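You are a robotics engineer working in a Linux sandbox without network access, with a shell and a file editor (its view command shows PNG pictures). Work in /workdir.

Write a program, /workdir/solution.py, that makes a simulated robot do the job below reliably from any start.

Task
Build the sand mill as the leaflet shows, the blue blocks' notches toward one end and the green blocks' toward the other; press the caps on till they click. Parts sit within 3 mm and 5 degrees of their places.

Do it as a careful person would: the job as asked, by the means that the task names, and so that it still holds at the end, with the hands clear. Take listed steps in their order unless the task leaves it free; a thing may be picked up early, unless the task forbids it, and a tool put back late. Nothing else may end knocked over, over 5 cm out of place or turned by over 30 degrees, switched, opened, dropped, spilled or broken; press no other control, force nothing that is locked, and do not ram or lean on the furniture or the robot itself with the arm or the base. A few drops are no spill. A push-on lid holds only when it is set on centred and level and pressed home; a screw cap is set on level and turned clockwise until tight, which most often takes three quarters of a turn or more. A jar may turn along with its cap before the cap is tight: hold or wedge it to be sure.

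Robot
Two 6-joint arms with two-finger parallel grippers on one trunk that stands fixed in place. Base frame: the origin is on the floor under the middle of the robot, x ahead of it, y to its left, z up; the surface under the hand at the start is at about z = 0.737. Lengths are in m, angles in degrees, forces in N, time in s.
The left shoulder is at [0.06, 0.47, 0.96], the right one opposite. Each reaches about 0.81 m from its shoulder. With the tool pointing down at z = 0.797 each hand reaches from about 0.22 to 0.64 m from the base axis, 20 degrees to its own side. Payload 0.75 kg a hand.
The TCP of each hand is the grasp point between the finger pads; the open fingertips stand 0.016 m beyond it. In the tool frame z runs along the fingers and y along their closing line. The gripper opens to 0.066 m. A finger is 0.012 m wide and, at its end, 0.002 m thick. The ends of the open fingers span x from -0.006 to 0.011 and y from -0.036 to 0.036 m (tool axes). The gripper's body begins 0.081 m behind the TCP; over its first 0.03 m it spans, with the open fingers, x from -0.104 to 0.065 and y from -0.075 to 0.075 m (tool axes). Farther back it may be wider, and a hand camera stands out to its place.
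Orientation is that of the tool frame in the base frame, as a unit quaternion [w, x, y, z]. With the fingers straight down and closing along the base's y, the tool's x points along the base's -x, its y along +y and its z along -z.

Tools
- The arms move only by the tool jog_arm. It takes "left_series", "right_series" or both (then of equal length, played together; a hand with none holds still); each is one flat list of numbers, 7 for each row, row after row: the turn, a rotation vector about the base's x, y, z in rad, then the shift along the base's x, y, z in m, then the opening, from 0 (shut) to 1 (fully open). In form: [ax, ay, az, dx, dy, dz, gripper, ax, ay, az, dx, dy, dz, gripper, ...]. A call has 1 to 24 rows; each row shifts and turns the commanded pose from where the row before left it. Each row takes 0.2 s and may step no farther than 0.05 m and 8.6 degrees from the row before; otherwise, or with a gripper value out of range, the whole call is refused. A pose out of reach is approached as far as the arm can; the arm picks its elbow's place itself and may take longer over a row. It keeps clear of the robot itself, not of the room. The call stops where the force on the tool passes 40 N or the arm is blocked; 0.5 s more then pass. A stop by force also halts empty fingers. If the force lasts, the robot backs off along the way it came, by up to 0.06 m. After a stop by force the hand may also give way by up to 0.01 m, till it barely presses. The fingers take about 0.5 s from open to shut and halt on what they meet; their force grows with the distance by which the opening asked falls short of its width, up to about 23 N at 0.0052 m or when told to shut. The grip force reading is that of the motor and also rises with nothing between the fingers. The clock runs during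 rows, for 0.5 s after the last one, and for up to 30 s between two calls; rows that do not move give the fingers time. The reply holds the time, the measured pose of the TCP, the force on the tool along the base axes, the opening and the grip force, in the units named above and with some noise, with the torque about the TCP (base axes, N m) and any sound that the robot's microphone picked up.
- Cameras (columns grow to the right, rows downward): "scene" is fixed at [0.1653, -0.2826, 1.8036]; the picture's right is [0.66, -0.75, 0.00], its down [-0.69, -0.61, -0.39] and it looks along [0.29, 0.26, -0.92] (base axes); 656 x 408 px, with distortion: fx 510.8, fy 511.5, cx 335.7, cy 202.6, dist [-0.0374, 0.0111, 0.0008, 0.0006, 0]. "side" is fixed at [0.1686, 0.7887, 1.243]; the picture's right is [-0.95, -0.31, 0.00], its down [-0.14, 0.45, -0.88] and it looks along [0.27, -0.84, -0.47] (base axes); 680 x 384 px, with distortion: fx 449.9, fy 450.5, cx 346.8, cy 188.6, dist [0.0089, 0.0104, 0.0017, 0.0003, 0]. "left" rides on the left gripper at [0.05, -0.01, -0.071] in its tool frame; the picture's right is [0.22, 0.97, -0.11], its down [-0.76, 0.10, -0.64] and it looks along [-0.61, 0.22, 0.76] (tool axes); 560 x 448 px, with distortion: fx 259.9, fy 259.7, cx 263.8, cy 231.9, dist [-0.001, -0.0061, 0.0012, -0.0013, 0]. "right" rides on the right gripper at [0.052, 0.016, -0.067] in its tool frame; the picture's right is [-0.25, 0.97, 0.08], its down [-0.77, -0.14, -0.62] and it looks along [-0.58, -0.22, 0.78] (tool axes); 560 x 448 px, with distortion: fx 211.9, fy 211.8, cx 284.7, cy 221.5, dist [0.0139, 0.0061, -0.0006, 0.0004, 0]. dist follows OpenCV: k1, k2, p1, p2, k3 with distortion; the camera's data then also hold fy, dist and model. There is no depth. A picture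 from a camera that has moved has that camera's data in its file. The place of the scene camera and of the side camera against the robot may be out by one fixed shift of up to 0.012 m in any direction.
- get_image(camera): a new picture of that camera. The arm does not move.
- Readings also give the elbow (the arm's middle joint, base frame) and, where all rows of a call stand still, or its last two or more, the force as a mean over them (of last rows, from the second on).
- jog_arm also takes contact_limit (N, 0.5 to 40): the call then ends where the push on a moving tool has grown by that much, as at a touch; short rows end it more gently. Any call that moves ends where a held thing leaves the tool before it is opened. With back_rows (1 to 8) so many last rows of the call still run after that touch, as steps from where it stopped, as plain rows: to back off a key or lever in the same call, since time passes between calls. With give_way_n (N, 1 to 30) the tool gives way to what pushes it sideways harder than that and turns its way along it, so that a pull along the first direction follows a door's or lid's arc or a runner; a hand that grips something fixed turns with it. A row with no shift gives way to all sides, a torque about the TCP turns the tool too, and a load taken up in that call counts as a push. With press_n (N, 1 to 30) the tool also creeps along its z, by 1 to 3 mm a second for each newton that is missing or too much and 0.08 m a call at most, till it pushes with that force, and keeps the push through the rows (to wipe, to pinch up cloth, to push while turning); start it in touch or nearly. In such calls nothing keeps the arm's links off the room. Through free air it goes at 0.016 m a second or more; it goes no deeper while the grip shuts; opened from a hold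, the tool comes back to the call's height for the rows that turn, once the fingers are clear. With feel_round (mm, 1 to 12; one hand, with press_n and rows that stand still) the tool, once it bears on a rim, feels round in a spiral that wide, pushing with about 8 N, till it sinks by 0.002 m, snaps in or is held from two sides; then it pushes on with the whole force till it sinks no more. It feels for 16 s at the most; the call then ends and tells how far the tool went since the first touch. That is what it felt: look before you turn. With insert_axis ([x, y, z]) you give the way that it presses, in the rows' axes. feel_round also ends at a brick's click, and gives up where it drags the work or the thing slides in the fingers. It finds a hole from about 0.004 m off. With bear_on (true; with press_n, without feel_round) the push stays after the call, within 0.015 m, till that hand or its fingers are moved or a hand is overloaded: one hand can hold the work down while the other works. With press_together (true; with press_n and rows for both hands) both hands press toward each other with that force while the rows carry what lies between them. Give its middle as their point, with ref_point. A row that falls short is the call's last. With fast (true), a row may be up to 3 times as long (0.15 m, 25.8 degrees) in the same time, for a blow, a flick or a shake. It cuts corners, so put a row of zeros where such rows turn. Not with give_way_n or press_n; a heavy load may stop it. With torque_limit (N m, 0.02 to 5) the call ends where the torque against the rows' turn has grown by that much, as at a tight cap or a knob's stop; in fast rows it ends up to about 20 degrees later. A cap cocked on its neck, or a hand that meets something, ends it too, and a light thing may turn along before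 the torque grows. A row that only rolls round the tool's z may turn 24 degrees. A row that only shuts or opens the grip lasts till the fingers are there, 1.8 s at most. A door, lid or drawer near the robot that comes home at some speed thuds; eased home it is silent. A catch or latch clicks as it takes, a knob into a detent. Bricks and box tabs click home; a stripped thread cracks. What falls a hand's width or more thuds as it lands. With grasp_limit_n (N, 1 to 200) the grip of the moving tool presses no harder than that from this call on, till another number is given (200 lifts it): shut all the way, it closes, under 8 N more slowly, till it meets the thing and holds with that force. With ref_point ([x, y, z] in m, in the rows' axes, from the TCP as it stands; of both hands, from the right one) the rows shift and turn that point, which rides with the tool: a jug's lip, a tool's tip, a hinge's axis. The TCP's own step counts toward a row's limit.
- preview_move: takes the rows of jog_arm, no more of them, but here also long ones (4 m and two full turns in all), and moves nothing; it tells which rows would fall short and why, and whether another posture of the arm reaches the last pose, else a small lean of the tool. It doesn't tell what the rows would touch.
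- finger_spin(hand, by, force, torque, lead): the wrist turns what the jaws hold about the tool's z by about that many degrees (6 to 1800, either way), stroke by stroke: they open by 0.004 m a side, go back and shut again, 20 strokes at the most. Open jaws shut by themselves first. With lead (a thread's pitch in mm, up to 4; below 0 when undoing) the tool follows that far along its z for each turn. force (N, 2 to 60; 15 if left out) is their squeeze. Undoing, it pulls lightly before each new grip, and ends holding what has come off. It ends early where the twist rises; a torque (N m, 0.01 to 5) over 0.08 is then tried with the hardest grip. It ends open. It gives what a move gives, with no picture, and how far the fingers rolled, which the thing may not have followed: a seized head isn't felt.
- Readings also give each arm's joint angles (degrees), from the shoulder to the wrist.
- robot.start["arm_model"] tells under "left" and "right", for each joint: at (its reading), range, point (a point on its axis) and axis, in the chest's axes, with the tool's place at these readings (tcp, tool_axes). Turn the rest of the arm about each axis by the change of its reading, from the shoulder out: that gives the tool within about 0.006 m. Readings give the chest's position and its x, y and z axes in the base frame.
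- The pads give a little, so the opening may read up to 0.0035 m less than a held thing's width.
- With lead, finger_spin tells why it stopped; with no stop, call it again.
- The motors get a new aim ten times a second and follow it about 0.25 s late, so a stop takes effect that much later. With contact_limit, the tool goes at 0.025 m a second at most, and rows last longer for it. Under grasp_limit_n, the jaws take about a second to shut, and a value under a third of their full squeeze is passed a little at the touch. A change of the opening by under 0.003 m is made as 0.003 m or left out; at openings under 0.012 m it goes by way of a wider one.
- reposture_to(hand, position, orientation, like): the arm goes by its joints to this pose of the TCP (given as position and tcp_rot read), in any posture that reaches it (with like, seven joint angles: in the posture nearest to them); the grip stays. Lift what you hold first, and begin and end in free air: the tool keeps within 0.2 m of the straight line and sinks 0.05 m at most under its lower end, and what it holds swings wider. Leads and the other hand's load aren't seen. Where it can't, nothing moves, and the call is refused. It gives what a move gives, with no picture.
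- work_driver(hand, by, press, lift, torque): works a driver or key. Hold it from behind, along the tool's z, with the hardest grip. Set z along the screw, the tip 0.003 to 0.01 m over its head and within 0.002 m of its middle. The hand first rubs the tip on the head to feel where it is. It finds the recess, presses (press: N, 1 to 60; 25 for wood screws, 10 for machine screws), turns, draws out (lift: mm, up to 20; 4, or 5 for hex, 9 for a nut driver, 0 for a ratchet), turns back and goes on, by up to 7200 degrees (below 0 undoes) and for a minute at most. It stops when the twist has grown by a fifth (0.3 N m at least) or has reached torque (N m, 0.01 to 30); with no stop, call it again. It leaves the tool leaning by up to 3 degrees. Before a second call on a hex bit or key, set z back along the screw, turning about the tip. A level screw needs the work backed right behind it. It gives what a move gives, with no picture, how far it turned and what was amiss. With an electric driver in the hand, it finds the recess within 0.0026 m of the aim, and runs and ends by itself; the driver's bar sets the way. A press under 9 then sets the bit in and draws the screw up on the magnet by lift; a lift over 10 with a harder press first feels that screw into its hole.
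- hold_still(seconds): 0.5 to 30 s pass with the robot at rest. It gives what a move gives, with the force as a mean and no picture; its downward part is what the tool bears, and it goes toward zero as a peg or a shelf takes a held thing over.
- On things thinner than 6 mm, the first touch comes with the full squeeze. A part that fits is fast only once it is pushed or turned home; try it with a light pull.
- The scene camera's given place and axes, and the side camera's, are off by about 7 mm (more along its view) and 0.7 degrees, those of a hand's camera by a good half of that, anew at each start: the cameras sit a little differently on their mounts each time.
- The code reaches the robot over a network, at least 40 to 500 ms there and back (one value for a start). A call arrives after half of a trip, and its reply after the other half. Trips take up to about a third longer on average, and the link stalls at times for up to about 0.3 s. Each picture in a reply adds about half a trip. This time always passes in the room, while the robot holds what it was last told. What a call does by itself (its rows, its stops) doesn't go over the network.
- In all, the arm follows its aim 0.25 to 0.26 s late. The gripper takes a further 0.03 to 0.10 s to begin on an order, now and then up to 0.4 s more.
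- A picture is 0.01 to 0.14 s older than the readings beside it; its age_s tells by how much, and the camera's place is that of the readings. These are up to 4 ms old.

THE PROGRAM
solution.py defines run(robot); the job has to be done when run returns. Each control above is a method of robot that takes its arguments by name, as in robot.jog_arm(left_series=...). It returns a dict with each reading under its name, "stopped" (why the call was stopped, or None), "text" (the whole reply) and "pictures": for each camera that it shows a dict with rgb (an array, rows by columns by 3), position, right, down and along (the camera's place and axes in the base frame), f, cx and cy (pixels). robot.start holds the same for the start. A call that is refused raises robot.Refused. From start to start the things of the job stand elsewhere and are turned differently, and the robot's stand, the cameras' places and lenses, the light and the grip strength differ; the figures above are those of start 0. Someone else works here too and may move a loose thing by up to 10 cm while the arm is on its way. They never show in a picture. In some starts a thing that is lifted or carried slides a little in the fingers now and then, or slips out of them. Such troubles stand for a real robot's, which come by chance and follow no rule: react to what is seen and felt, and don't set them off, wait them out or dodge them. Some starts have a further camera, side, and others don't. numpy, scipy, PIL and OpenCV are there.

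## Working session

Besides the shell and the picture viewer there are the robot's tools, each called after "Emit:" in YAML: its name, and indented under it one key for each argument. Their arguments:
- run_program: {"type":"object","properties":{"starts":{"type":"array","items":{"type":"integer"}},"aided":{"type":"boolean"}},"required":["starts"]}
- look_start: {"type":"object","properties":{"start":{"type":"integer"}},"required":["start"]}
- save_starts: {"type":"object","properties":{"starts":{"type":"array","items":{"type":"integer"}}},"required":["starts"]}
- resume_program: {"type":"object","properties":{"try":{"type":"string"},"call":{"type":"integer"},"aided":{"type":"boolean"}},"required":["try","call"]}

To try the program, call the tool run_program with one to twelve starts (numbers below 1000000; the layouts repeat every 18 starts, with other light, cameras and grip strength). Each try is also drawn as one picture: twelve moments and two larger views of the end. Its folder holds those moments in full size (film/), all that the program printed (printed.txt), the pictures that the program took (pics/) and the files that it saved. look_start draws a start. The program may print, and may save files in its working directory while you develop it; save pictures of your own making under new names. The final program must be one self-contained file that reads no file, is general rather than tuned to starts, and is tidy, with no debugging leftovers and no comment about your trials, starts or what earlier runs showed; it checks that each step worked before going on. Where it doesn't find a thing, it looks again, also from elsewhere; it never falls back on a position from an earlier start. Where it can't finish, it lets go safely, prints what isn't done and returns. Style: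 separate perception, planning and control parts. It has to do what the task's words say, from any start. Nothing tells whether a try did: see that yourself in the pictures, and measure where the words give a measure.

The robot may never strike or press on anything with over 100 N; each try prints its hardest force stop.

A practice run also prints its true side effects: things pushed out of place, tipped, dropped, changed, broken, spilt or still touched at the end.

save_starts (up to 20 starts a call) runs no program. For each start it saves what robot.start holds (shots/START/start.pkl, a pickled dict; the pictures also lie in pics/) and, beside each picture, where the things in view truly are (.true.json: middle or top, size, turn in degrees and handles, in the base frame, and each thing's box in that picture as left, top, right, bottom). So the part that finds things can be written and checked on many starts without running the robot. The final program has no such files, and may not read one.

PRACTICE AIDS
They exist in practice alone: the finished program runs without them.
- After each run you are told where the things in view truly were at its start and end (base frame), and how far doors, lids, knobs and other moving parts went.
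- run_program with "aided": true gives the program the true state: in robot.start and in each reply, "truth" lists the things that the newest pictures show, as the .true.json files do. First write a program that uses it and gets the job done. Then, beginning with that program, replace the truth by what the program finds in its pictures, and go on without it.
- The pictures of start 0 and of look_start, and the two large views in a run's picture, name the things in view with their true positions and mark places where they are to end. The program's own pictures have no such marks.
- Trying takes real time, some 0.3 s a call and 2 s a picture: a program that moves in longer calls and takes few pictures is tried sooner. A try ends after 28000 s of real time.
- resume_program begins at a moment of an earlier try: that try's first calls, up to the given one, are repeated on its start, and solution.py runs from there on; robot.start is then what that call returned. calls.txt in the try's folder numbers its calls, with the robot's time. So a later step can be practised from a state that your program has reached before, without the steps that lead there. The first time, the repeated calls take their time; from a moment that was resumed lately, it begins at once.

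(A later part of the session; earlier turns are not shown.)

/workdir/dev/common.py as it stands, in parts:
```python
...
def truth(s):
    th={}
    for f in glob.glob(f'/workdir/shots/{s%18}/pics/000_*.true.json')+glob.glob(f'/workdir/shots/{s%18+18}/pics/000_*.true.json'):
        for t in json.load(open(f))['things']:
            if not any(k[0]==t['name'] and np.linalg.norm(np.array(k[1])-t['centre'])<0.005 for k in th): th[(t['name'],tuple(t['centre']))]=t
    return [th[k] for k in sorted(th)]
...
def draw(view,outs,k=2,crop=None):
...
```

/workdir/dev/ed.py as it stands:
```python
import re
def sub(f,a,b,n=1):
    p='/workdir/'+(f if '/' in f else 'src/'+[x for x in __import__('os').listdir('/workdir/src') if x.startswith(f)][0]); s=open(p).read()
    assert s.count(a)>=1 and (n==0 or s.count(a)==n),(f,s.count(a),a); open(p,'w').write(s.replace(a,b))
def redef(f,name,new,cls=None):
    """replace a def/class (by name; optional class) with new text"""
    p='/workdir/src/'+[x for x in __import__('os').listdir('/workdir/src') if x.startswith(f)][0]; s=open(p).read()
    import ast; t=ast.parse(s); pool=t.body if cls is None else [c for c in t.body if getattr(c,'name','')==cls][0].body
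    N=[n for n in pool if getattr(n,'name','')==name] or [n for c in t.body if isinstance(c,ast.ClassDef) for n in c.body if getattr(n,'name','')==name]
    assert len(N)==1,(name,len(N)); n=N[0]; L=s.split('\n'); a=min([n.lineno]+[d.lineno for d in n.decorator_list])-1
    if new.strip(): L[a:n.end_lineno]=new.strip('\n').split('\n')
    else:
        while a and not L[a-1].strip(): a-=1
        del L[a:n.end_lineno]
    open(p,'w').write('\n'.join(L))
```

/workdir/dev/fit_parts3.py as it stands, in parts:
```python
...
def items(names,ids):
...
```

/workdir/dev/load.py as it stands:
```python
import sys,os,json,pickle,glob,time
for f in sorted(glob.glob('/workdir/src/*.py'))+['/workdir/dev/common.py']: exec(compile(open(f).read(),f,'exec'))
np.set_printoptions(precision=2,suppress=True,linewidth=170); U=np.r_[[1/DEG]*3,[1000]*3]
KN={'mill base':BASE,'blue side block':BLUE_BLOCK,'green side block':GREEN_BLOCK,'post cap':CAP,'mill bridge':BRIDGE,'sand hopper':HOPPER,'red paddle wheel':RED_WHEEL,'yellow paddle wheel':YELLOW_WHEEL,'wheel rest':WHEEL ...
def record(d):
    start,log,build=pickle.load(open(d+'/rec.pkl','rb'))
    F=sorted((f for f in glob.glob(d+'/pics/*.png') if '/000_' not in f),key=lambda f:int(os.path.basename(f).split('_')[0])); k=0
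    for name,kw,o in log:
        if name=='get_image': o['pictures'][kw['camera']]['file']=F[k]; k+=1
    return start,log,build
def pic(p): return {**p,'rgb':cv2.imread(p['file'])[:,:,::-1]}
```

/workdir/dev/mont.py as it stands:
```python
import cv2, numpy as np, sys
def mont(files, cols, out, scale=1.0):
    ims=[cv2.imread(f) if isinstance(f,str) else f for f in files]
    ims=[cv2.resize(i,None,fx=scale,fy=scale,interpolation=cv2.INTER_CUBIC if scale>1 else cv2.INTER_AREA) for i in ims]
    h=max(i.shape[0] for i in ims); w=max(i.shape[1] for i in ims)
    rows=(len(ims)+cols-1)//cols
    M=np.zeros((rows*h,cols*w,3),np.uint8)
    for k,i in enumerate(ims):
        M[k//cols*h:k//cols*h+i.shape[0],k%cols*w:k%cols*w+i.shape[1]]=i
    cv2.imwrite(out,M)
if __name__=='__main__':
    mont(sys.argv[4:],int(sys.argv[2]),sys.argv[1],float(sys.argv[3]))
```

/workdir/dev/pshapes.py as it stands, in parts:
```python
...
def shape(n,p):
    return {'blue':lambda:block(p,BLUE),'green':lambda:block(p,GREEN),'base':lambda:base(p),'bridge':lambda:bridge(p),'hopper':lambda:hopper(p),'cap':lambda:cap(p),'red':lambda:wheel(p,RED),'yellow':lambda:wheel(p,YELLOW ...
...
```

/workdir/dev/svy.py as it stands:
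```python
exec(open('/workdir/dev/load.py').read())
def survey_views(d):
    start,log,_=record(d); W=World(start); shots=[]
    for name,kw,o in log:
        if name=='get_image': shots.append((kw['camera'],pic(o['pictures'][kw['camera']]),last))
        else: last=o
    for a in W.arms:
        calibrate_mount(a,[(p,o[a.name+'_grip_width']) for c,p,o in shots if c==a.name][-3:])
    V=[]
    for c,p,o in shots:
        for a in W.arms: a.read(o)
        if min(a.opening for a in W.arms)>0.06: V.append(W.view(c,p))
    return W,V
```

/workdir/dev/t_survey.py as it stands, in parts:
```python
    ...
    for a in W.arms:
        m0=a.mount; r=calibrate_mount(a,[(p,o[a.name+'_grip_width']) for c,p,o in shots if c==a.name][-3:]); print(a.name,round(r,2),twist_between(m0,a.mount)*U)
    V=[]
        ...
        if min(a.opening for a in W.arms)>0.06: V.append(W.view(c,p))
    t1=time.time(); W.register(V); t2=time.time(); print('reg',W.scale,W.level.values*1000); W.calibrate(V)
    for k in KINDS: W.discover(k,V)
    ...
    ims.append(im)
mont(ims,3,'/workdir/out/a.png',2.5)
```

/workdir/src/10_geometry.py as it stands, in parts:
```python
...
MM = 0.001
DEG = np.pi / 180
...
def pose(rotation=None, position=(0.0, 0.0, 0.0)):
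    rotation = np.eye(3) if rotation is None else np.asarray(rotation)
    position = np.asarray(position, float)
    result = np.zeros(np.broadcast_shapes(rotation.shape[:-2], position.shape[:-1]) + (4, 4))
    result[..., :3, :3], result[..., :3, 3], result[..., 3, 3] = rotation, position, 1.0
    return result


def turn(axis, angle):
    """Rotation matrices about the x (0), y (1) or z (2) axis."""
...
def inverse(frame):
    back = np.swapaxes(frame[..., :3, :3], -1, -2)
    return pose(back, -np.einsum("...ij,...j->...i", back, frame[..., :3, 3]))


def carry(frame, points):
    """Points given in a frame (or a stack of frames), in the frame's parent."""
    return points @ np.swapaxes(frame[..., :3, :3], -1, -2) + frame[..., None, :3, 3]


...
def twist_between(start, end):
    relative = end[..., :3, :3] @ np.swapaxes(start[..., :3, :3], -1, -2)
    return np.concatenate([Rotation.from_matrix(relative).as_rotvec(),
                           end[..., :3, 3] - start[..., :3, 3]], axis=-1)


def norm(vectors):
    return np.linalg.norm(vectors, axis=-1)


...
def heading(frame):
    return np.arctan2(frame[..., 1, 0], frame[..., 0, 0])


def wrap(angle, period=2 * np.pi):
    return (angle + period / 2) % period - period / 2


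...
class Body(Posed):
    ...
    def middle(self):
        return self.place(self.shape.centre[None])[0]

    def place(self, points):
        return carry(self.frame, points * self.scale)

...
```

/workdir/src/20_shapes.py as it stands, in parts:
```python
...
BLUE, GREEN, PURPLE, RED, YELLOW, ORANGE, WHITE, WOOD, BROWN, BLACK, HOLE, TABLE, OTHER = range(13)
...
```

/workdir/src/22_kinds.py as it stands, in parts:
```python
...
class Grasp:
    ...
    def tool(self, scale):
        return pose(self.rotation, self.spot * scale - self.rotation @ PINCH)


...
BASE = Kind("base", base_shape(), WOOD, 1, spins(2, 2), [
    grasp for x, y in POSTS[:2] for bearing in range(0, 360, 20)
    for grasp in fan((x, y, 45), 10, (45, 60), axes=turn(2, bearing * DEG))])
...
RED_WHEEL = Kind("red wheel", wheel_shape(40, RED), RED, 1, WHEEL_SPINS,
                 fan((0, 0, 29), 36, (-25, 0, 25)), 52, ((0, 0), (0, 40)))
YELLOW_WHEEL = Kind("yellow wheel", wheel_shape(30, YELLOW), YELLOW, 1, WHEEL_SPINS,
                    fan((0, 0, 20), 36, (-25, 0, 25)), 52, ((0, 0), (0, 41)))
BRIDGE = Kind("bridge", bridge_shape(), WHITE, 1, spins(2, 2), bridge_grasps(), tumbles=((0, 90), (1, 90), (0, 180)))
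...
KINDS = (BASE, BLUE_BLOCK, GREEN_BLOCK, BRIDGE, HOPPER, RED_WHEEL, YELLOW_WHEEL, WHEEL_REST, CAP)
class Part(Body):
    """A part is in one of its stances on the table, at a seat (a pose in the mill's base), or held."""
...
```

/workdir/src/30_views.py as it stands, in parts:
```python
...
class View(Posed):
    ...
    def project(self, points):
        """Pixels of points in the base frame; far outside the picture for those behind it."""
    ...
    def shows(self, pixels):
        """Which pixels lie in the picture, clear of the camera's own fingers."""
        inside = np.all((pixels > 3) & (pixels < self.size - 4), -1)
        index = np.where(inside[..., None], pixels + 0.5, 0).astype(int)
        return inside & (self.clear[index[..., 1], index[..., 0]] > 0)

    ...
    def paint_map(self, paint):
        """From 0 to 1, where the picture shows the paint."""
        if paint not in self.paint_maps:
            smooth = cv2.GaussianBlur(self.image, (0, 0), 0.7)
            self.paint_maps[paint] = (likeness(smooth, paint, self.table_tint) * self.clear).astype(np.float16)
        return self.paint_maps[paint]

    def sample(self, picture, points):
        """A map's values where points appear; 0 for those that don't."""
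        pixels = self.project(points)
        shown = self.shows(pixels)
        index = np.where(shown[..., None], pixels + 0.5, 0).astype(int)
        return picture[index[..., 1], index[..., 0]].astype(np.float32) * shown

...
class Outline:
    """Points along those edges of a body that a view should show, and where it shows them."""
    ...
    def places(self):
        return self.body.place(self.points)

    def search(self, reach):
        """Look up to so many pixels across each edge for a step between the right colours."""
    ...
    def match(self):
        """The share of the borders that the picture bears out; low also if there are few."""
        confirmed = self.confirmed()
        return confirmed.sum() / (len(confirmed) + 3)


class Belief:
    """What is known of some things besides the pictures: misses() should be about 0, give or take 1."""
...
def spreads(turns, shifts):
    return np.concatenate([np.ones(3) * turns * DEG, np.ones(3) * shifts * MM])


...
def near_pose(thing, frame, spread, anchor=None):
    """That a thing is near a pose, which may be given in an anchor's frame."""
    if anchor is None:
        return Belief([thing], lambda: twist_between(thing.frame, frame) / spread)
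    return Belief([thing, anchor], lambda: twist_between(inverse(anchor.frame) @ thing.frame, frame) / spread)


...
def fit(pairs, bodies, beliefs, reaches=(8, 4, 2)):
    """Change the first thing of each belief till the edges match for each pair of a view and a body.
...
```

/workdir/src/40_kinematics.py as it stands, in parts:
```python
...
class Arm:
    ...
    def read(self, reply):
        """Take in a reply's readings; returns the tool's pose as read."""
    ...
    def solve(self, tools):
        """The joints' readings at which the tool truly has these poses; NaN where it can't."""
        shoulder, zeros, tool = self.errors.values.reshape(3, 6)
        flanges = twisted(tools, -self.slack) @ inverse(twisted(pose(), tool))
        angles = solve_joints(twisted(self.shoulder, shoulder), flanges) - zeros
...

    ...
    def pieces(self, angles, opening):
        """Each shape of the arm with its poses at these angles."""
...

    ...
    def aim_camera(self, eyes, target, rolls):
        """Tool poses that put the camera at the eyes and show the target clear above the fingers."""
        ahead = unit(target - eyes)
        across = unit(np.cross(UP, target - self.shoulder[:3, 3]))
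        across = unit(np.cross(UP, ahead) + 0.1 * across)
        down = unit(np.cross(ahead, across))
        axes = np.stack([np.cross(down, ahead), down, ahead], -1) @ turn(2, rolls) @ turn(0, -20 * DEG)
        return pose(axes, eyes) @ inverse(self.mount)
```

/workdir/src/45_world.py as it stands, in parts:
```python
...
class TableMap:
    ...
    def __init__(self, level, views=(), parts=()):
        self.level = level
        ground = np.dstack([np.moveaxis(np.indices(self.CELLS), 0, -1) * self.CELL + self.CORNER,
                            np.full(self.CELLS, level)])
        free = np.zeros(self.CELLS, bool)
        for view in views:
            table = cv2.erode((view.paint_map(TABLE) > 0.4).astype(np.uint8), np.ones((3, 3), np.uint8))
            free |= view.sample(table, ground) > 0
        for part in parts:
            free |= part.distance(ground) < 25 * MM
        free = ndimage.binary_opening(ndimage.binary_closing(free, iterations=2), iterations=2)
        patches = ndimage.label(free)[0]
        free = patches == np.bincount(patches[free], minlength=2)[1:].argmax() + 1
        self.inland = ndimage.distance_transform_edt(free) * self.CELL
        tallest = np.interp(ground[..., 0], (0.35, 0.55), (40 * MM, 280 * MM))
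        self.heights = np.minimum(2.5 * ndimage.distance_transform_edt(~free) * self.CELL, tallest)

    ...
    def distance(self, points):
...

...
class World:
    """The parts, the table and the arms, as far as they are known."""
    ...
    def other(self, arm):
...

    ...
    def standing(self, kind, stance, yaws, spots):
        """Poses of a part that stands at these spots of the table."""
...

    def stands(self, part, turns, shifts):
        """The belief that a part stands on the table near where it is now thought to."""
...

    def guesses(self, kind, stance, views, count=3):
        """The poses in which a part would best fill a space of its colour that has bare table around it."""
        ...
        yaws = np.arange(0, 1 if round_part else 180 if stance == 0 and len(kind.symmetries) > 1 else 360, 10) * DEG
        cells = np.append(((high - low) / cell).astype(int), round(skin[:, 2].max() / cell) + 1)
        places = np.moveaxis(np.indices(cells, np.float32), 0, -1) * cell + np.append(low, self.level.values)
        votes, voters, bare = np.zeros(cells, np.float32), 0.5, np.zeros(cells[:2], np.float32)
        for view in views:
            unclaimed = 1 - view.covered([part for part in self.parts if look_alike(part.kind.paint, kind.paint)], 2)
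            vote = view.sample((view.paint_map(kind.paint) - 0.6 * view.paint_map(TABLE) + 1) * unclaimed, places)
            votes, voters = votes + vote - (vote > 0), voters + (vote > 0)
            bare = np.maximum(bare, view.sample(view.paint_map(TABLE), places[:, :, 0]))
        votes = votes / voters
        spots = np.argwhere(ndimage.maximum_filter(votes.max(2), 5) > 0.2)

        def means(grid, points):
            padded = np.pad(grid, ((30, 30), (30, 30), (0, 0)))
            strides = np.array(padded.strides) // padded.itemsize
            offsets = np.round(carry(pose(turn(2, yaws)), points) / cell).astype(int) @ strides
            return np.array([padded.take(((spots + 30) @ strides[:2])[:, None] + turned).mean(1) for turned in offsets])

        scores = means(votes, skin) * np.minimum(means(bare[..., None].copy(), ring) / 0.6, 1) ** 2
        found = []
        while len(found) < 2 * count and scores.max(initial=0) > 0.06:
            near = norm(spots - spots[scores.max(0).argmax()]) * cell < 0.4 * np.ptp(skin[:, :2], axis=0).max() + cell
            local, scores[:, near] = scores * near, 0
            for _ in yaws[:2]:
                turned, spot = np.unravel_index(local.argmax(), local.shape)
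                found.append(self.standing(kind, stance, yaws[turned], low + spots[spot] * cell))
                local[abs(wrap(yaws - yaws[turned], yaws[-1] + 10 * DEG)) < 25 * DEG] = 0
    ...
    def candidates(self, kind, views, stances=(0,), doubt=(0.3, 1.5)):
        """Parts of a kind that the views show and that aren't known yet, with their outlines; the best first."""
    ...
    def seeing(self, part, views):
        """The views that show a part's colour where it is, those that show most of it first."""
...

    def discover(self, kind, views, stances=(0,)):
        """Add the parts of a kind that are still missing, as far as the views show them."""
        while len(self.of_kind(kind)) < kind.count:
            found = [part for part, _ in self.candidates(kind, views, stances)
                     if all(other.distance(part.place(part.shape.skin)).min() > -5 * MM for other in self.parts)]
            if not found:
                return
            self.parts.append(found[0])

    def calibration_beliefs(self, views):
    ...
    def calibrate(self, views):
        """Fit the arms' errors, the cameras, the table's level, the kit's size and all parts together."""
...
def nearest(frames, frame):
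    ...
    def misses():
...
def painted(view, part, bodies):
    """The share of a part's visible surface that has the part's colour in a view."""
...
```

```bash
cd /workdir && export OMP_NUM_THREADS=1 OPENBLAS_NUM_THREADS=1; cat > /tmp/a.py <<'E'
exec(open('/workdir/dev/svy.py').read())
ims=[]
for s in (1,13,5):
  W,V=survey_views(f'runs/011_start{s}'); t=[t for t in truth(s) if t['name']=='mill base'][0]; print(s)
  for i,v in enumerate(V):
    R=[]; best=None
    for frame in W.guesses(BASE,0,[v]):
        e=norm(frame[:2,3]-t['centre'][:2])
        if e>0.08: R.append('-'); continue
        part=Part(BASE,frame,W.size); seeing=[copy.copy(v) for v in W.seeing(part,[v])[:4]]
        beliefs=[W.stands(part,15,15)]+[near_pose(v,v.frame,spreads(4,15)) for v in seeing]
        O=fit([(v,part) for v in seeing],W.parts,beliefs,(10,7,4,2))
        R.append('%d,%d:'%(e*1000,wrap(heading(frame)/DEG-t['yaw'],180))+' '.join('%.2f/%.2f'%(o.match(),painted(o.view,part,W.parts)) for o in O))
        if O and (best is None or O[0].match()>best.match()): best=O[0]
    print('  ',i,R)
    if s!=5 and i in(8,9,11) and best: ims+=[draw(best.view,[best],2,(240,200))]; v2=copy.copy(best.view); v2.image=np.dstack([v.paint_map(WOOD),v.paint_map(WHITE),v.paint_map(TABLE)]).astype(np.float32)*255; best.view=v2; ims+=[draw(v2,[best],2,(240,200))]
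mont(ims,4,'out/a.png',1)
E
python3 /tmp/a.py
```

```text
1
   0 ['29,-10:0.73/0.95', '48,70:0.31/0.66', '-', '-', '-', '-']
   1 ['30,-20:0.50/0.76', '-', '-', '-', '-', '-']
   2 ['49,0:0.64/0.93', '42,-60:0.35/0.79', '-', '-', '-', '-']
   3 ['48,0:0.65/0.98', '43,30:0.42/0.88', '-', '-', '44,-40:0.30/0.61', '59,0:0.34/0.59']
   4 ['53,0:0.70/0.97', '71,30:0.37/0.83', '-', '-', '-', '-']
   5 ['-', '48,-50:0.35/0.70', '-', '-', '17,-60:0.41/0.71', '64,-90:0.22/0.48']
   6 ['-', '-', '-', '-', '-', '-']
   7 ['-', '-', '-', '-', '-', '-']
   8 ['10,-10:0.96/0.99', '23,-40:0.26/0.78', '-', '-', '-', '-']
   9 ['8,-10:0.92/0.96', '19,40:0.22/0.72', '-', '-', '-', '-']
   10 ['27,10:0.29/0.89', '11,80:0.32/0.75', '-', '-', '-', '-']
   11 ['39,-10:0.84/0.99', '2,70:0.27/0.68', '48,80:0.37/0.51', '60,-50:0.25/0.57', '-', '-']
   12 ['-', '-', '-', '-', '-', '-']
   13 ['62,-10:0.86/0.98', '74,-40:0.70/0.96', '-', '-', '-', '-']
13
   0 ['25,-3:0.94/0.98', '25,27:0.23/0.91', '-', '-', '-', '-']
   1 ['31,57:0.49/0.77', '24,-73:0.65/0.85', '75,57:0.43/0.84', '-', '62,77:0.35/0.57', '62,7:0.33/0.53']
   2 ['31,-3:0.83/0.98', '50,-33:0.29/0.79', '60,-73:0.30/0.47', '60,-13:0.28/0.44', '-', '71,87:0.26/0.49']
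   3 ['12,-53:0.36/0.67', '31,-3:0.85/0.97', '-', '-', '-', '-']
   4 ['31,-13:0.79/0.97', '24,67:0.28/0.73', '-', '-', '-', '-']
   5 ['44,-13:0.60/0.92', '-', '-', '-', '-', '-']
   6 ['-', '-', '-', '-', '-', '-']
   7 ['52,67:0.30/0.62', '74,-23:0.33/0.72', '-', '-', '-', '75,-73:0.26/0.30']
   8 ['10,7:0.87/0.99', '10,47:0.17/0.74', '-', '-', '-', '-']
   9 ['9,-3:0.89/0.98', '27,27:0.42/0.76', '-', '-', '-', '-']
   10 ['10,7:0.92/0.99', '18,57:0.13/0.70', '-', '-', '-', '-']
   11 ['6,-3:0.76/0.98', '14,57:0.30/0.85', '-', '-', '-', '-']
   12 []
   13 ['30,7:0.71/0.94', '33,-33:0.33/0.72', '72,17:0.24/0.49', '-', '60,47:0.28/0.46', '60,-63:0.32/0.52']
5
   0 ['-', '46,30:0.38/0.43', '29,-10:0.14/0.25', '8,50:0.06/0.31', '-', '-']
   1 ['38,0:0.81/0.91', '47,-30:0.53/0.80', '-', '-', '-', '-']
   2 ['4,0:0.85/0.98', '24,30:0.26/0.74', '-', '-', '-', '-']
   3 ['10,0:0.91/0.98', '18,30:0.30/0.82', '-', '-', '-', '-']
   4 ['6,0:0.89/0.98', '28,-70:0.33/0.74', '-', '-', '-', '-']
   5 ['-', '-', '-', '-', '-', '-']
   6 ['-', '-']
   7 ['6,0:0.83/0.99', '16,30:0.41/0.82', '-', '-', '-', '-']
   8 ['47,-90:0.33/0.73', '-', '-', '-', '-', '-']
   9 ['13,0:0.97/0.99', '28,30:0.36/0.83', '-', '-', '-', '-']
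   10 ['7,0:0.96/1.00', '13,-60:0.21/0.82', '-', '-', '-', '-']
   11 ['60,0:0.37/0.83', '11,70:0.18/0.74', '32,50:0.14/0.71', '40,-90:0.38/0.65', '-', '-']
   12 []
   13 ['2,0:0.85/0.95', '30,50:0.33/0.82', '-', '-', '-', '-']
```

View /workdir/out/a.png

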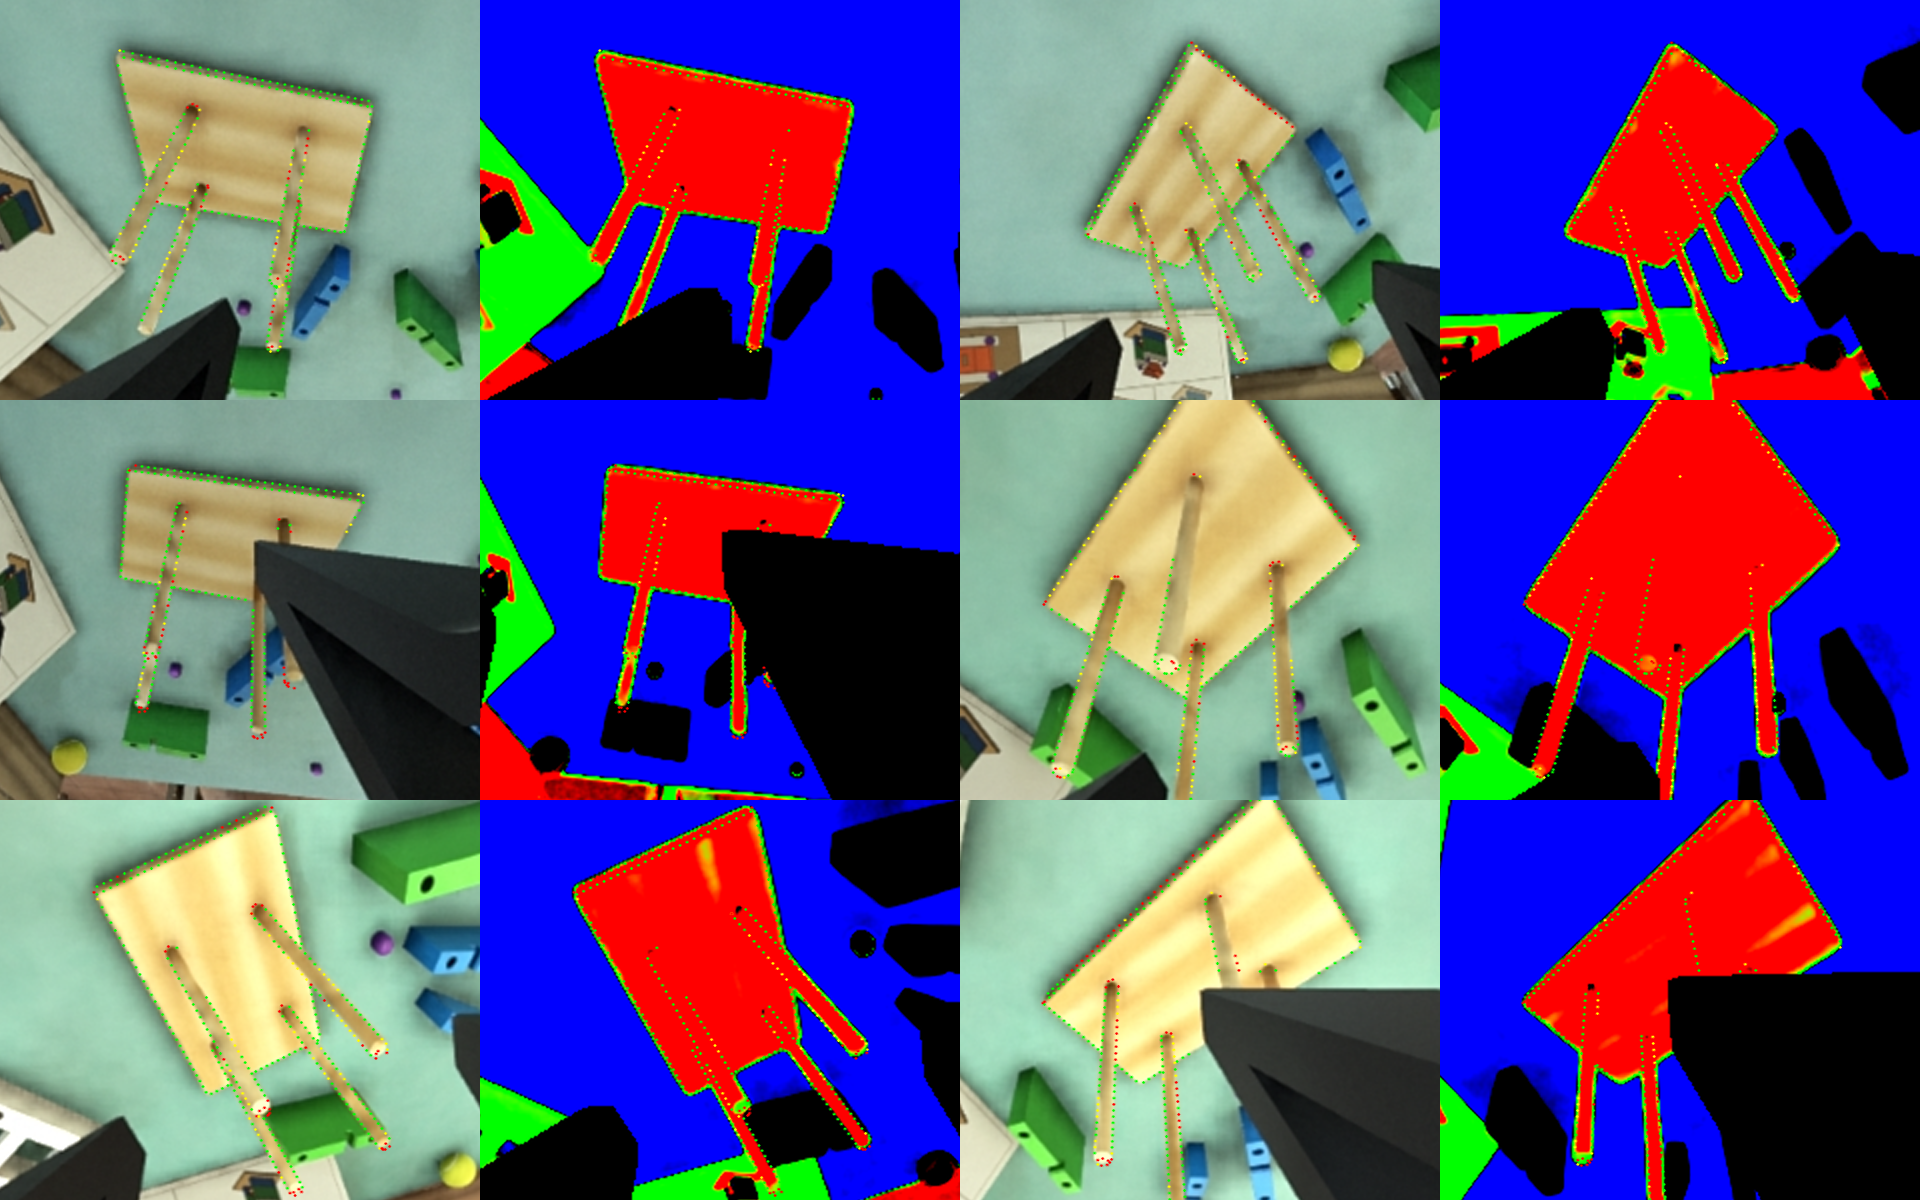

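```bash
cd /workdir && export OMP_NUM_THREADS=1 OPENBLAS_NUM_THREADS=1; cat > /tmp/e.py <<'E'
exec(open('/workdir/dev/ed.py').read())
redef('45','register','''
    def register(self, views):
        """Find the base in each view by itself, and from that a first calibration of arms and cameras."""
        sights = {view: found[0] for view in views if (found := self.candidates(BASE, [view], doubt=(4, 15)))}
        if not all(any(view.arm is arm for view in sights) for arm in self.arms):
            return False
        poses = np.array([part.frame for part, _ in sights.values()])
        apart = norm(poses[:, None, :3, 3] - poses[:, :3, 3]) + 0.2 * abs(wrap(heading(poses)[:, None] - heading(poses), np.pi))
        base = Part(BASE, poses[apart.clip(0, 0.1).sum(1).argmin()], self.size)
        beliefs = self.calibration_beliefs(views) + [self.stands(base, 10, 40)]
        sightings = [sighted(base, view, inverse(outline.view.frame) @ nearest(part.frame @ BASE.symmetries, base.frame))
                     for view, (part, (outline,)) in sights.items()
                     if norm(part.middle - base.middle) < 0.1 and abs(wrap(heading(part.frame) - heading(base.frame), np.pi)) < 15 * DEG]
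        while sightings:
            fit([], [], beliefs + sightings, (1, 1))
            worst = max(sightings, key=lambda sighting: norm(sighting.misses()))
            if norm(worst.misses()) < 5:
                break
            sightings.remove(worst)
        self.parts = [base]
        return True
''')
redef('45','sighted','''
def sighted(part, view, relative):
    """The belief that a view saw a part at this pose of its own frame, at the part's present size."""
    turned, offset = relative[:3, :3], relative[:3, 3] / part.scale
    spread = spreads(0.5, 1.5) * (1 if view.arm else 3)
    return Belief([part, view, part.size],
                  lambda: twist_between(part.frame, view.frame @ pose(turned, offset * part.scale)) / spread)
''')
E
python3 /tmp/e.py; cat > dev/par.sh <<'E'
#!/bin/bash
# par.sh script args... : runs script on each arg, two at a time
export OMP_NUM_THREADS=1 OPENBLAS_NUM_THREADS=1; S=$1; shift; rm -f /tmp/par_*; i=100
for a in "$@"; do i=$((i+1)); echo "python3 $S $a > /tmp/par_$i 2>&1"; done | xargs -P 2 -I{} bash -c "{}"; cat /tmp/par_*
E
chmod +x dev/par.sh; sed -i "s/; print(a.name,round(r,2),twist_between(m0,a.mount)\*U)//; s/print('reg',W.scale,W.level.values\*1000); //; s#'/workdir/out/a.png'#f'/workdir/out/tm{s}.png'#; s/mont(ims,3/mont(ims,1/" dev/t_survey.py; dev/par.sh dev/t_survey.py runs/011_*
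```

```text
1 t [0.3  5.22 9.33 1.24] scale 0.922 0.9243 z [-3.94] 13
MISSING yellow paddle wheel [0.286, -0.395, 0.794]
  gauge [-2.12 -0.05  1.5   3.01] max res 0.8 yaw [ 0.2 -0.2 -0.4  0.6 -0.3  0.   0.   0.   0.   0.  -0.1  0.4  0.2]
  slack [0.04 0.04 0.04 0.12 0.14 0.11]
10 t [0.32 5.12 9.63 1.23] scale 0.9773 0.9818 z [-0.94] 12
MISSING mill bridge [0.493, -0.196, 0.763]
MISSING yellow paddle wheel [0.273, -0.388, 0.797]
  gauge [-0.3  -0.4  -1.3   2.31] max res 2.4 yaw [ 0.4 -0.2  0.5  0.2 -0.6  0.   0.   0.   0.   0.1 -0.2  0.1]
  slack [0.02 0.02 0.07 0.14 0.25 0.16]
13 t [0.31 4.86 9.64 1.4 ] scale 0.9743 0.9837 z [2.4] 14
  gauge [ 5.42  0.36 -7.3  -3.55] max res 0.6 yaw [-0.2  0.  -0.8 -0.8 -1.  -0.5  0.   0.   0.   0.  -0.8 -0.1 -1.  -0.8]
  slack [0.03 0.03 0.03 0.1  0.1  0.2 ]
14 t [ 0.32  4.8  10.03  1.33] scale 1.0402 1.0451 z [1.51] 14
  gauge [ 5.76  0.54 -4.75  0.47] max res 1.2 yaw [-0.6 -0.3 -0.2  0.   0.4 -0.7  0.   0.   0.   0.   0.1 -0.1 -0.1  0.4]
  slack [0.03 0.04 0.05 0.15 0.12 0.19]
5 t [ 0.34  5.73 10.72  1.1 ] scale 1.0054 1.0125 z [0.] 11
MISSING mill bridge [0.553, -0.266, 0.756]
MISSING red paddle wheel [0.325, -0.398, 0.791]
MISSING yellow paddle wheel [0.298, -0.491, 0.791]
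  gauge [-0.77  1.77 -5.91 -1.91] max res 0.5 yaw [-0.   0.1 -0.8 -0.7 -0.2  0.   0.   0.   0.  -0.5 -0.9]
  slack [0.04 0.03 0.05 0.14 0.11 0.23]
9 t [ 0.33  5.4  10.57  1.19] scale 1.0482 1.0604 z [-0.75] 13
MISSING mill bridge [0.469, -0.491, 0.767]
  gauge [ 3.37 -1.46  4.51 -6.03] max res 1.2 yaw [ 0.3 -0.2  0.3 -0.2  0.6  0.   0.   0.   0.   0.4 -0.3 -0.5  0.6]
  slack [0.03 0.02 0.04 0.11 0.12 0.17]
```

```bash
cd /workdir && export OMP_NUM_THREADS=1 OPENBLAS_NUM_THREADS=1; cat > /tmp/a.py <<'E'
exec(open('/workdir/dev/svy.py').read())
ims=[]
for s in (5,10):
  W,V=survey_views(f'runs/011_start{s}'); W.register(V); W.calibrate(V)
  for k in KINDS:
      if k not in (BRIDGE,RED_WHEEL,YELLOW_WHEEL): W.discover(k,V)
  W.calibrate(V)
  for k in (BRIDGE,RED_WHEEL,YELLOW_WHEEL):
    t=[t for t in truth(s) if KN.get(t['name']) is k][0]; print(k.name,t['centre'],t['yaw'])
    for frame in W.guesses(k,0,V)+[W.standing(k,0,t['yaw']*DEG,t['centre'])]:
        part=Part(k,frame,W.size); seeing=[copy.copy(v) for v in W.seeing(part,V)[:4]]
        beliefs=[W.stands(part,15,15)]+[near_pose(v,v.frame,spreads(.3,1.5)) for v in seeing]
        O=fit([(v,part) for v in seeing],W.parts,beliefs,(10,7,4,2))
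        print('  ',frame[:2,3]*1000,round(heading(frame)/DEG),' '.join('%d:%.2f/%.2f'%(len(o.points),o.match(),painted(o.view,part,W.parts)) for o in O))
    print('   shares',np.array([v.sample(v.paint_map(k.paint),part.place(part.shape.skin)).mean() for v in V]))
    v=V[-1]; o=Outline(v,part,W.parts); o.search(3); ims+=[draw(v,[o],3,(110,110))]; v2=copy.copy(v); v2.image=np.dstack([v.paint_map(k.paint),0*v.paint_map(WHITE),v.paint_map(TABLE)]).astype(np.float32)*255; o.view=v2; ims+=[draw(v2,[o],3,(110,110))]
mont(ims,6,'out/a.png',1)
E
python3 /tmp/a.py
```

```text
bridge [0.553, -0.266, 0.756] -98.0
   [ 668. -740.] 20 109:0.29/0.72 100:0.25/0.93 74:0.18/0.60 70:0.15/0.56
   [ 620. -740.] 160 112:0.20/0.91 110:0.19/0.60 88:0.25/0.72 84:0.20/0.67
   [ 320. -728.] 20 19:0.06/0.97 126:0.10/0.58 84:0.24/0.74 57:0.19/0.61
   [ 308. -740.] 150 9:0.20/0.92 105:0.11/0.58 89:0.15/0.74 65:0.08/0.59
   [ 548. -266.] 80 203:0.95/0.99 177:0.73/0.99 223:0.71/0.91 134:0.85/0.98
   [ 554. -266.] 160 220:0.14/0.63 156:0.18/0.72 211:0.14/0.61 129:0.28/0.77
   [ 553. -266.] -98 205:0.93/0.99 181:0.76/0.96 221:0.73/0.91 136:0.86/0.97
   shares [0.11 0.86 0.77 0.3  0.79 0.86 0.   0.8  0.28 0.63 0.   0.69 0.73 0.44]
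red wheel [0.325, -0.398, 0.791] 74.0
   [ 320. -392.] 70 69:0.76/0.99 42:0.52/0.96 30:0.48/0.97 39:0.53/0.89
   [ 326. -380.] 100 67:0.16/0.42 30:0.21/0.55 51:0.38/0.62 27:0.36/0.64
   [ 326. -344.] 90 41:0.24/0.87 39:0.52/0.79 31:0.32/0.83
   [ 326. -344.] 60 48:0.18/0.66 37:0.39/0.72 31:0.34/0.85
   [ 308. -440.] 50 38:0.54/0.89 26:0.43/0.95 33:0.41/0.93 41:0.52/0.93
   [ 302. -434.] 110 50:0.21/0.68 38:0.17/0.35 17:0.33/0.98 41:0.31/0.76
   [ 325. -398.] 74 71:0.72/0.99 41:0.48/0.96 28:0.50/0.98 41:0.56/0.87
   shares [0.   0.34 0.68 0.54 0.   0.   0.   0.68 0.   0.   0.   0.   0.   0.57]
yellow wheel [0.298, -0.491, 0.791] 74.0
   [ 296. -470.] 90 
   [ 302. -470.] 60 24:0.33/0.42
   [ 298. -491.] 74 
   shares [0.   0.19 0.14 0.   0.   0.   0.   0.11 0.   0.   0.   0.   0.   0.  ]
bridge [0.493, -0.196, 0.763] -168.0
   [ 620. -710.] 0 122:0.22/1.00 89:0.23/0.98 86:0.44/0.99 74:0.25/0.93
   [ 644. -722.] 90 124:0.18/0.99 71:0.33/0.98 76:0.11/0.94 70:0.07/0.96
   [668. -44.] 0 220:0.20/0.83 220:0.22/0.81 189:0.24/0.93 164:0.36/0.86
   [698. -62.] 30 171:0.24/0.87 180:0.21/0.80 167:0.18/0.93 133:0.29/0.87
   [ 674. -728.] 170 122:0.24/1.00 77:0.30/0.95 79:0.22/0.92 83:0.25/0.62
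   [ 686. -722.] 90 122:0.18/1.00 73:0.12/0.93 64:0.31/0.97 58:0.17/0.97
   [ 493. -196.] -168 265:0.79/0.95 233:0.74/0.78 162:0.67/0.99 201:0.43/0.55
   shares [0.84 0.74 0.64 0.54 0.48 0.57 0.   0.61 0.22 0.76 0.   0.51 0.02 0.4 ]
red wheel [0.289, -0.295, 0.797] 80.0
   [ 290. -290.] 80 99:0.73/0.96 74:0.81/0.96 85:0.48/0.92 36:0.66/0.96
   [ 290. -290.] 110 87:0.20/0.67 75:0.28/0.41 59:0.30/0.88 33:0.19/0.47
   [ 296. -242.] 80 45:0.36/0.85 36:0.51/0.74 38:0.17/0.85 32:0.37/0.89
   [ 278. -248.] 110 62:0.14/0.89 53:0.23/0.46 59:0.25/0.50 60:0.41/0.60
   [ 278. -332.] 50 105:0.29/0.81 52:0.16/0.61 38:0.34/0.80 49:0.31/0.43
   [ 278. -332.] 170 83:0.23/0.65 72:0.23/0.48 84:0.14/0.37 72:0.36/0.53
   [ 289. -295.] 80 100:0.68/0.96 74:0.81/0.95 83:0.56/0.91 39:0.57/0.84
   shares [0.61 0.58 0.62 0.59 0.03 0.   0.   0.64 0.   0.   0.36 0.   0.   0.47]
yellow wheel [0.273, -0.388, 0.797] 80.0
   [740. 394.] 20 91:0.19/0.43
   [740. 388.] 120 67:0.25/0.45
   [ 278. -392.] 80 60:0.57/0.83
   [ 278. -392.] 50 71:0.52/0.77
   [770. 424.] 0 
   [770. 424.] 120 
   [ 273. -388.] 80 64:0.56/0.84
   shares [0.4  0.02 0.08 0.19 0.   0.   0.   0.09 0.   0.   0.   0.   0.   0.14]
```

View /workdir/out/a.png

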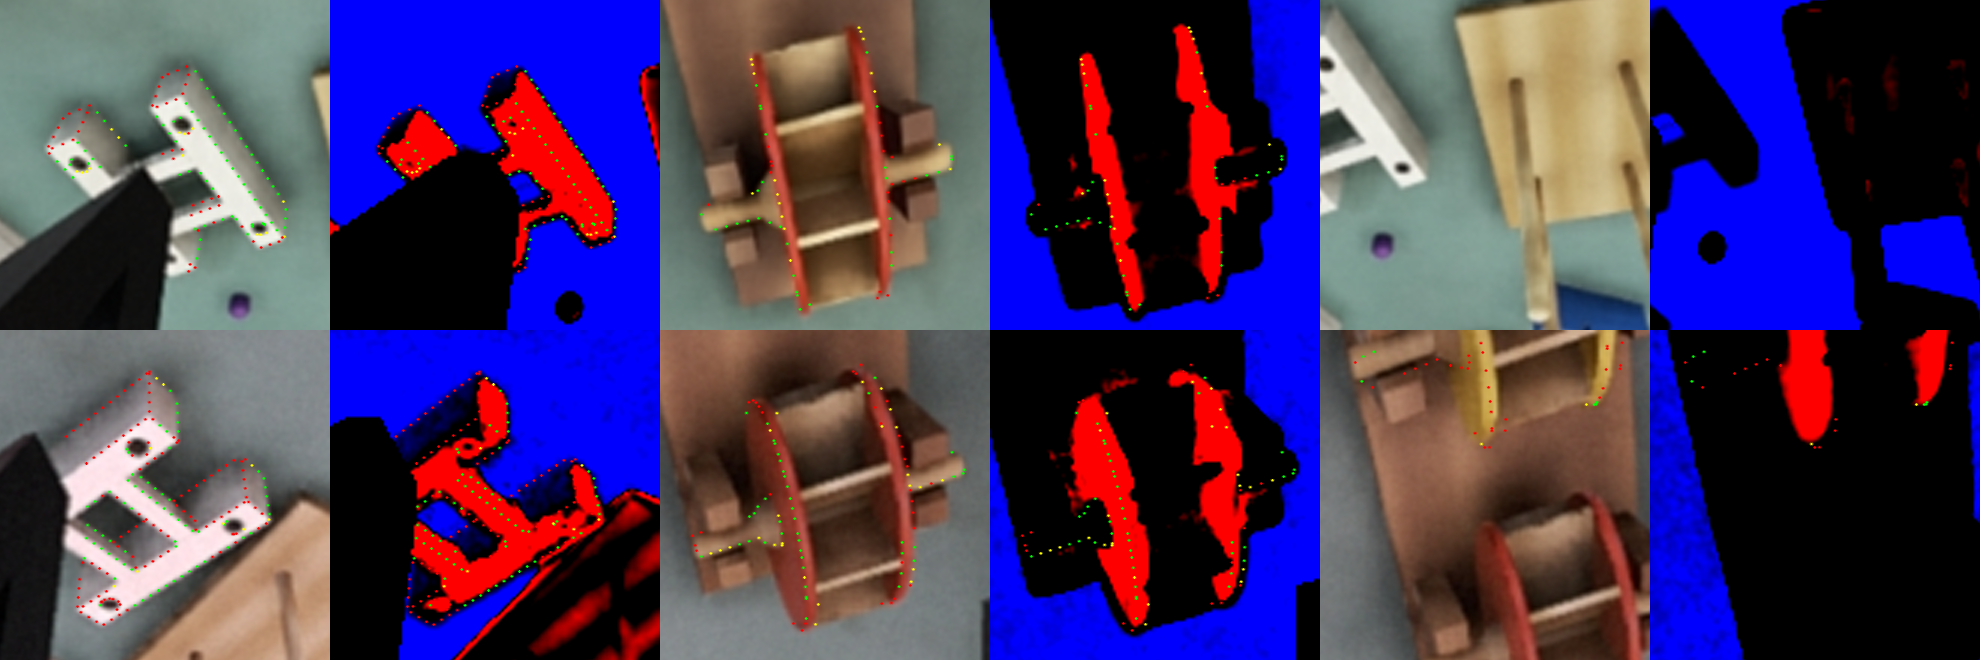

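```bash
cd /workdir && export OMP_NUM_THREADS=1 OPENBLAS_NUM_THREADS=1; cat > /tmp/a.py <<'E'
exec(open('/workdir/dev/load.py').read())
R=[]
for s in range(56):
    st=pickle.load(open(f'shots/{s}/start.pkl','rb')); W=World(st)
    for a in W.arms:
        v=W.view(a.name,st['pictures'][a.name]); tip=carry(inverse(a.mount),np.array([[.003,0,.016]]))[0]
        R.append([a.side,v.focal[0],*v.size,np.arctan(v.middle[1]/v.focal[1])/DEG,np.arctan2(-tip[1],tip[2])/DEG,np.arctan2(tip[0],tip[2])/DEG,v.clear.mean(),*a.mount[:3,3]*1000,*a.mount[:3,2]])
R=np.array(R)
for sd in (1,-1): print(np.percentile(R[R[:,0]==sd],[0,25,50,75,100],axis=0))
E
python3 /tmp/a.py
```

```text
[[  1.   194.1  560.   448.    38.74  -0.98  -5.43   0.65  42.5  -21.68 -73.42  -0.65   0.08   0.75]
 [  1.   215.68 560.   448.    42.83   4.2   -1.89   0.68  48.91 -16.1  -71.34  -0.61   0.12   0.77]
 [  1.   236.25 560.   448.    43.96   7.56   0.69   0.69  50.65 -13.65 -70.16  -0.58   0.16   0.8 ]
 [  1.   244.47 560.   448.    45.83   9.17   2.86   0.71  52.61 -10.56 -68.51  -0.55   0.19   0.82]
 [  1.   265.7  560.   448.    49.37  13.32   7.15   0.75  55.87  -7.87 -65.19  -0.5    0.23   0.85]]
[[ -1.   190.8  560.   448.    38.33   0.61  -6.61   0.65  44.77   6.04 -72.96  -0.65  -0.24   0.75]
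 [ -1.   211.55 560.   448.    42.02   6.78  -1.76   0.68  46.88   9.39 -71.25  -0.62  -0.2    0.76]
 [ -1.   233.35 560.   448.    44.08   8.16   0.72   0.71  49.07  13.24 -69.69  -0.6   -0.18   0.78]
 [ -1.   247.15 560.   448.    46.38  10.62   2.69   0.72  51.97  15.21 -68.58  -0.55  -0.14   0.81]
 [ -1.   279.   560.   448.    49.46  14.11   6.41   0.75  57.09  18.01 -66.68  -0.5   -0.07   0.85]]
```

```bash
cd /workdir && export OMP_NUM_THREADS=1 OPENBLAS_NUM_THREADS=1; cat > /tmp/e.py <<'E'
exec(open('/workdir/dev/ed.py').read())
sub('40','turn(0, -20 * DEG)','turn(0, -23 * DEG)')
sub('45','''        votes = votes / voters
''','''        for part in self.parts:
            bare[part.distance(places[:, :, 0]) < 25 * MM] = 1
        votes = votes / voters
''')
sub('45','np.minimum(means(bare[..., None].copy(), ring) / 0.6, 1) ** 2','means(bare[..., None].copy(), ring) ** 2')
sub('45','other.distance(part.place(part.shape.skin)).min() > -5 * MM for other','np.mean(other.distance(part.place(part.shape.skin)) < MM) < 0.25 for other')
sub('45','''            bare = np.maximum(bare, view.sample(view.paint_map(TABLE), places[:, :, 0]))
''','''            bare = np.maximum(bare, view.sample(view.bare_table(), places[:, :, 0]))
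''')
sub('45','''            table = cv2.erode((view.paint_map(TABLE) > 0.4).astype(np.uint8), np.ones((3, 3), np.uint8))
            free |= view.sample(table, ground) > 0
''','''            free |= view.sample(view.bare_table(), ground) > 0
''')
sub('30','''    def sample(self''','''    def bare_table(self):
        return cv2.erode((self.paint_map(TABLE) > 0.4).astype(np.uint8), np.ones((3, 3), np.uint8))

    def sample(self''')
E
python3 /tmp/e.py; dev/par.sh dev/t_survey.py runs/011_* | grep -v slack; python3 dev/mont.py out/a.png 3 1 out/tm*.png
cat > /tmp/a.py <<'E'
exec(open('/workdir/dev/load.py').read())
A=[]
for s in range(8):
    st=pickle.load(open(f'shots/{s}/start.pkl','rb')); W=World(st)
    for a in W.arms: A.append((a,W.view(a.name,st['pictures'][a.name])))
G=np.array([(x,y,z) for x in np.arange(.2,.75,.04) for y in np.arange(-.1,.74,.04) for z in (0.74,0.80)])
def cover(L):
    x,y,z,tx,ty,roll=L; out=[]
    for a,v in A:
        q=a.solve(a.aim_camera(np.array([x,y*a.side,z]),np.array([tx,ty*a.side,0.76]),roll*DEG*a.side))
        if np.isnan(q).any() or q[4]<25*DEG or q[4]>115*DEG or abs(q[5])>150*DEG or q[2]<35*DEG: return None
        P=np.vstack([carry(f,sh.corners) for sh,f in a.pieces(q,0.066)[:4]])
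        if P[:,2].min()<0.99 or P[:,0].max()>0.6: return None
        v.frame=a.tool(q)@a.mount; g=G*(1,a.side,1); out.append(v.shows(v.project(g))*np.clip(.42/norm(g-v.frame[:3,3]),0,1)**2)
    return np.array(out).reshape(len(A),-1,2).min(2)
old=[(0.36,0.22,1.1,0.42,0.00,0),(0.27,0.20,1.1,0.50,0.02,-35),(0.45,0.26,1.1,0.36,0.04,35),(0.33,0.44,1.1,0.38,0.22,0)]
C=[cover(L) for L in old]; print([c is None for c in C]); have=sum(c for c in C if c is not None)
rng=np.random.default_rng(0); cand=[]
for i in range(4000):
    L=(round(rng.uniform(.25,.5),2),round(rng.uniform(.15,.65),2),1.1,round(rng.uniform(.3,.62),2),round(rng.uniform(0,.65),2),rng.integers(-18,18)*10); c=cover(L)
    if c is not None: cand.append((L,c))
f=lambda h:(1-np.exp(-2*h)).mean()
print(len(cand),f(have))
for k in range(4):
    L,c=max(cand,key=lambda e:f(have+e[1])); have=have+c; print(L,f(have),(have>0.4).mean())
E
python3 /tmp/a.py
```

```text
1 t [ 0.38  5.81 10.78  1.29] scale 0.923 0.9243 z [-4.11] 12
MISSING red paddle wheel [0.289, -0.307, 0.794]
MISSING yellow paddle wheel [0.286, -0.395, 0.794]
  gauge [-2.41 -0.15  1.4   3.54] max res 0.9 yaw [ 0.2 -0.2 -0.4  0.6 -0.3  0.   0.   0.   0.   0.   0.4  0.2]
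10 t [ 0.43  6.36 11.65  1.58] scale 0.977 0.9818 z [-0.49] 13
MISSING yellow paddle wheel [0.273, -0.388, 0.797]
  gauge [ 0.1  -0.43 -0.91  1.86] max res 2.7 yaw [ 0.4 -0.2  0.5  0.3 -0.5  0.2  0.   0.   0.   0.   0.  -0.1  0.1]
13 t [ 0.35  5.5  11.01  1.52] scale 0.9747 0.9837 z [2.19] 13
MISSING yellow paddle wheel [0.345, -0.374, 0.782]
  gauge [ 5.15  0.19 -7.27 -3.13] max res 0.6 yaw [-0.2  0.  -0.8 -0.8 -1.  -0.5  0.   0.   0.   0.  -0.7 -0.1 -0.9]
14 t [ 0.38  5.57 12.98  1.02] scale 1.0381 1.0451 z [-0.22] 11
MISSING mill base [0.391, -0.145, 0.836]
MISSING post cap [0.633, 0.304, 0.745]
MISSING yellow paddle wheel [0.318, -0.44, 0.79]
  gauge [  6.78   3.55 -10.54  -9.07] max res 13.6 yaw [-0.5 -0.2 -0.2  0.  -0.6  0.   0.   0.   0.2 84.9 -0.1]
5 t [ 0.37  5.26 11.55  1.45] scale 1.0075 1.0125 z [-0.58] 12
MISSING red paddle wheel [0.325, -0.398, 0.791]
MISSING yellow paddle wheel [0.298, -0.491, 0.791]
  gauge [-1.3   1.72 -6.25 -0.68] max res 0.6 yaw [-0.1  0.  -0.8 -0.7 -0.3  0.2  0.   0.   0.   0.  -0.5 -0.9]
9 t [ 0.38  5.58 13.85  0.94] scale 1.0508 1.0604 z [-6.01] 10
MISSING mill base [0.293, -0.219, 0.85]
MISSING post cap [0.383, 0.295, 0.758]
MISSING red paddle wheel [0.314, -0.42, 0.803]
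MISSING yellow paddle wheel [0.312, -0.521, 0.803]
  gauge [ 5.57 -5.6   9.41 -1.2 ] max res 18.5 yaw [ 0.5  0.1  0.5  0.1  0.3  0.   0.   0.   6.1 -0.3]
[False, False, False, False]
2016 0.5761620245699207
(0.27, 0.57, 1.1, 0.38, 0.59, np.int64(120)) 0.8624842320080731 0.9470663265306123
(0.36, 0.65, 1.1, 0.62, 0.42, np.int64(140)) 0.9483014354875551 0.9897959183673469
(0.37, 0.65, 1.1, 0.46, 0.64, np.int64(100)) 0.9766028465367056 0.9985119047619048
(0.29, 0.61, 1.1, 0.38, 0.54, np.int64(50)) 0.9871552912602213 0.9997874149659864
```

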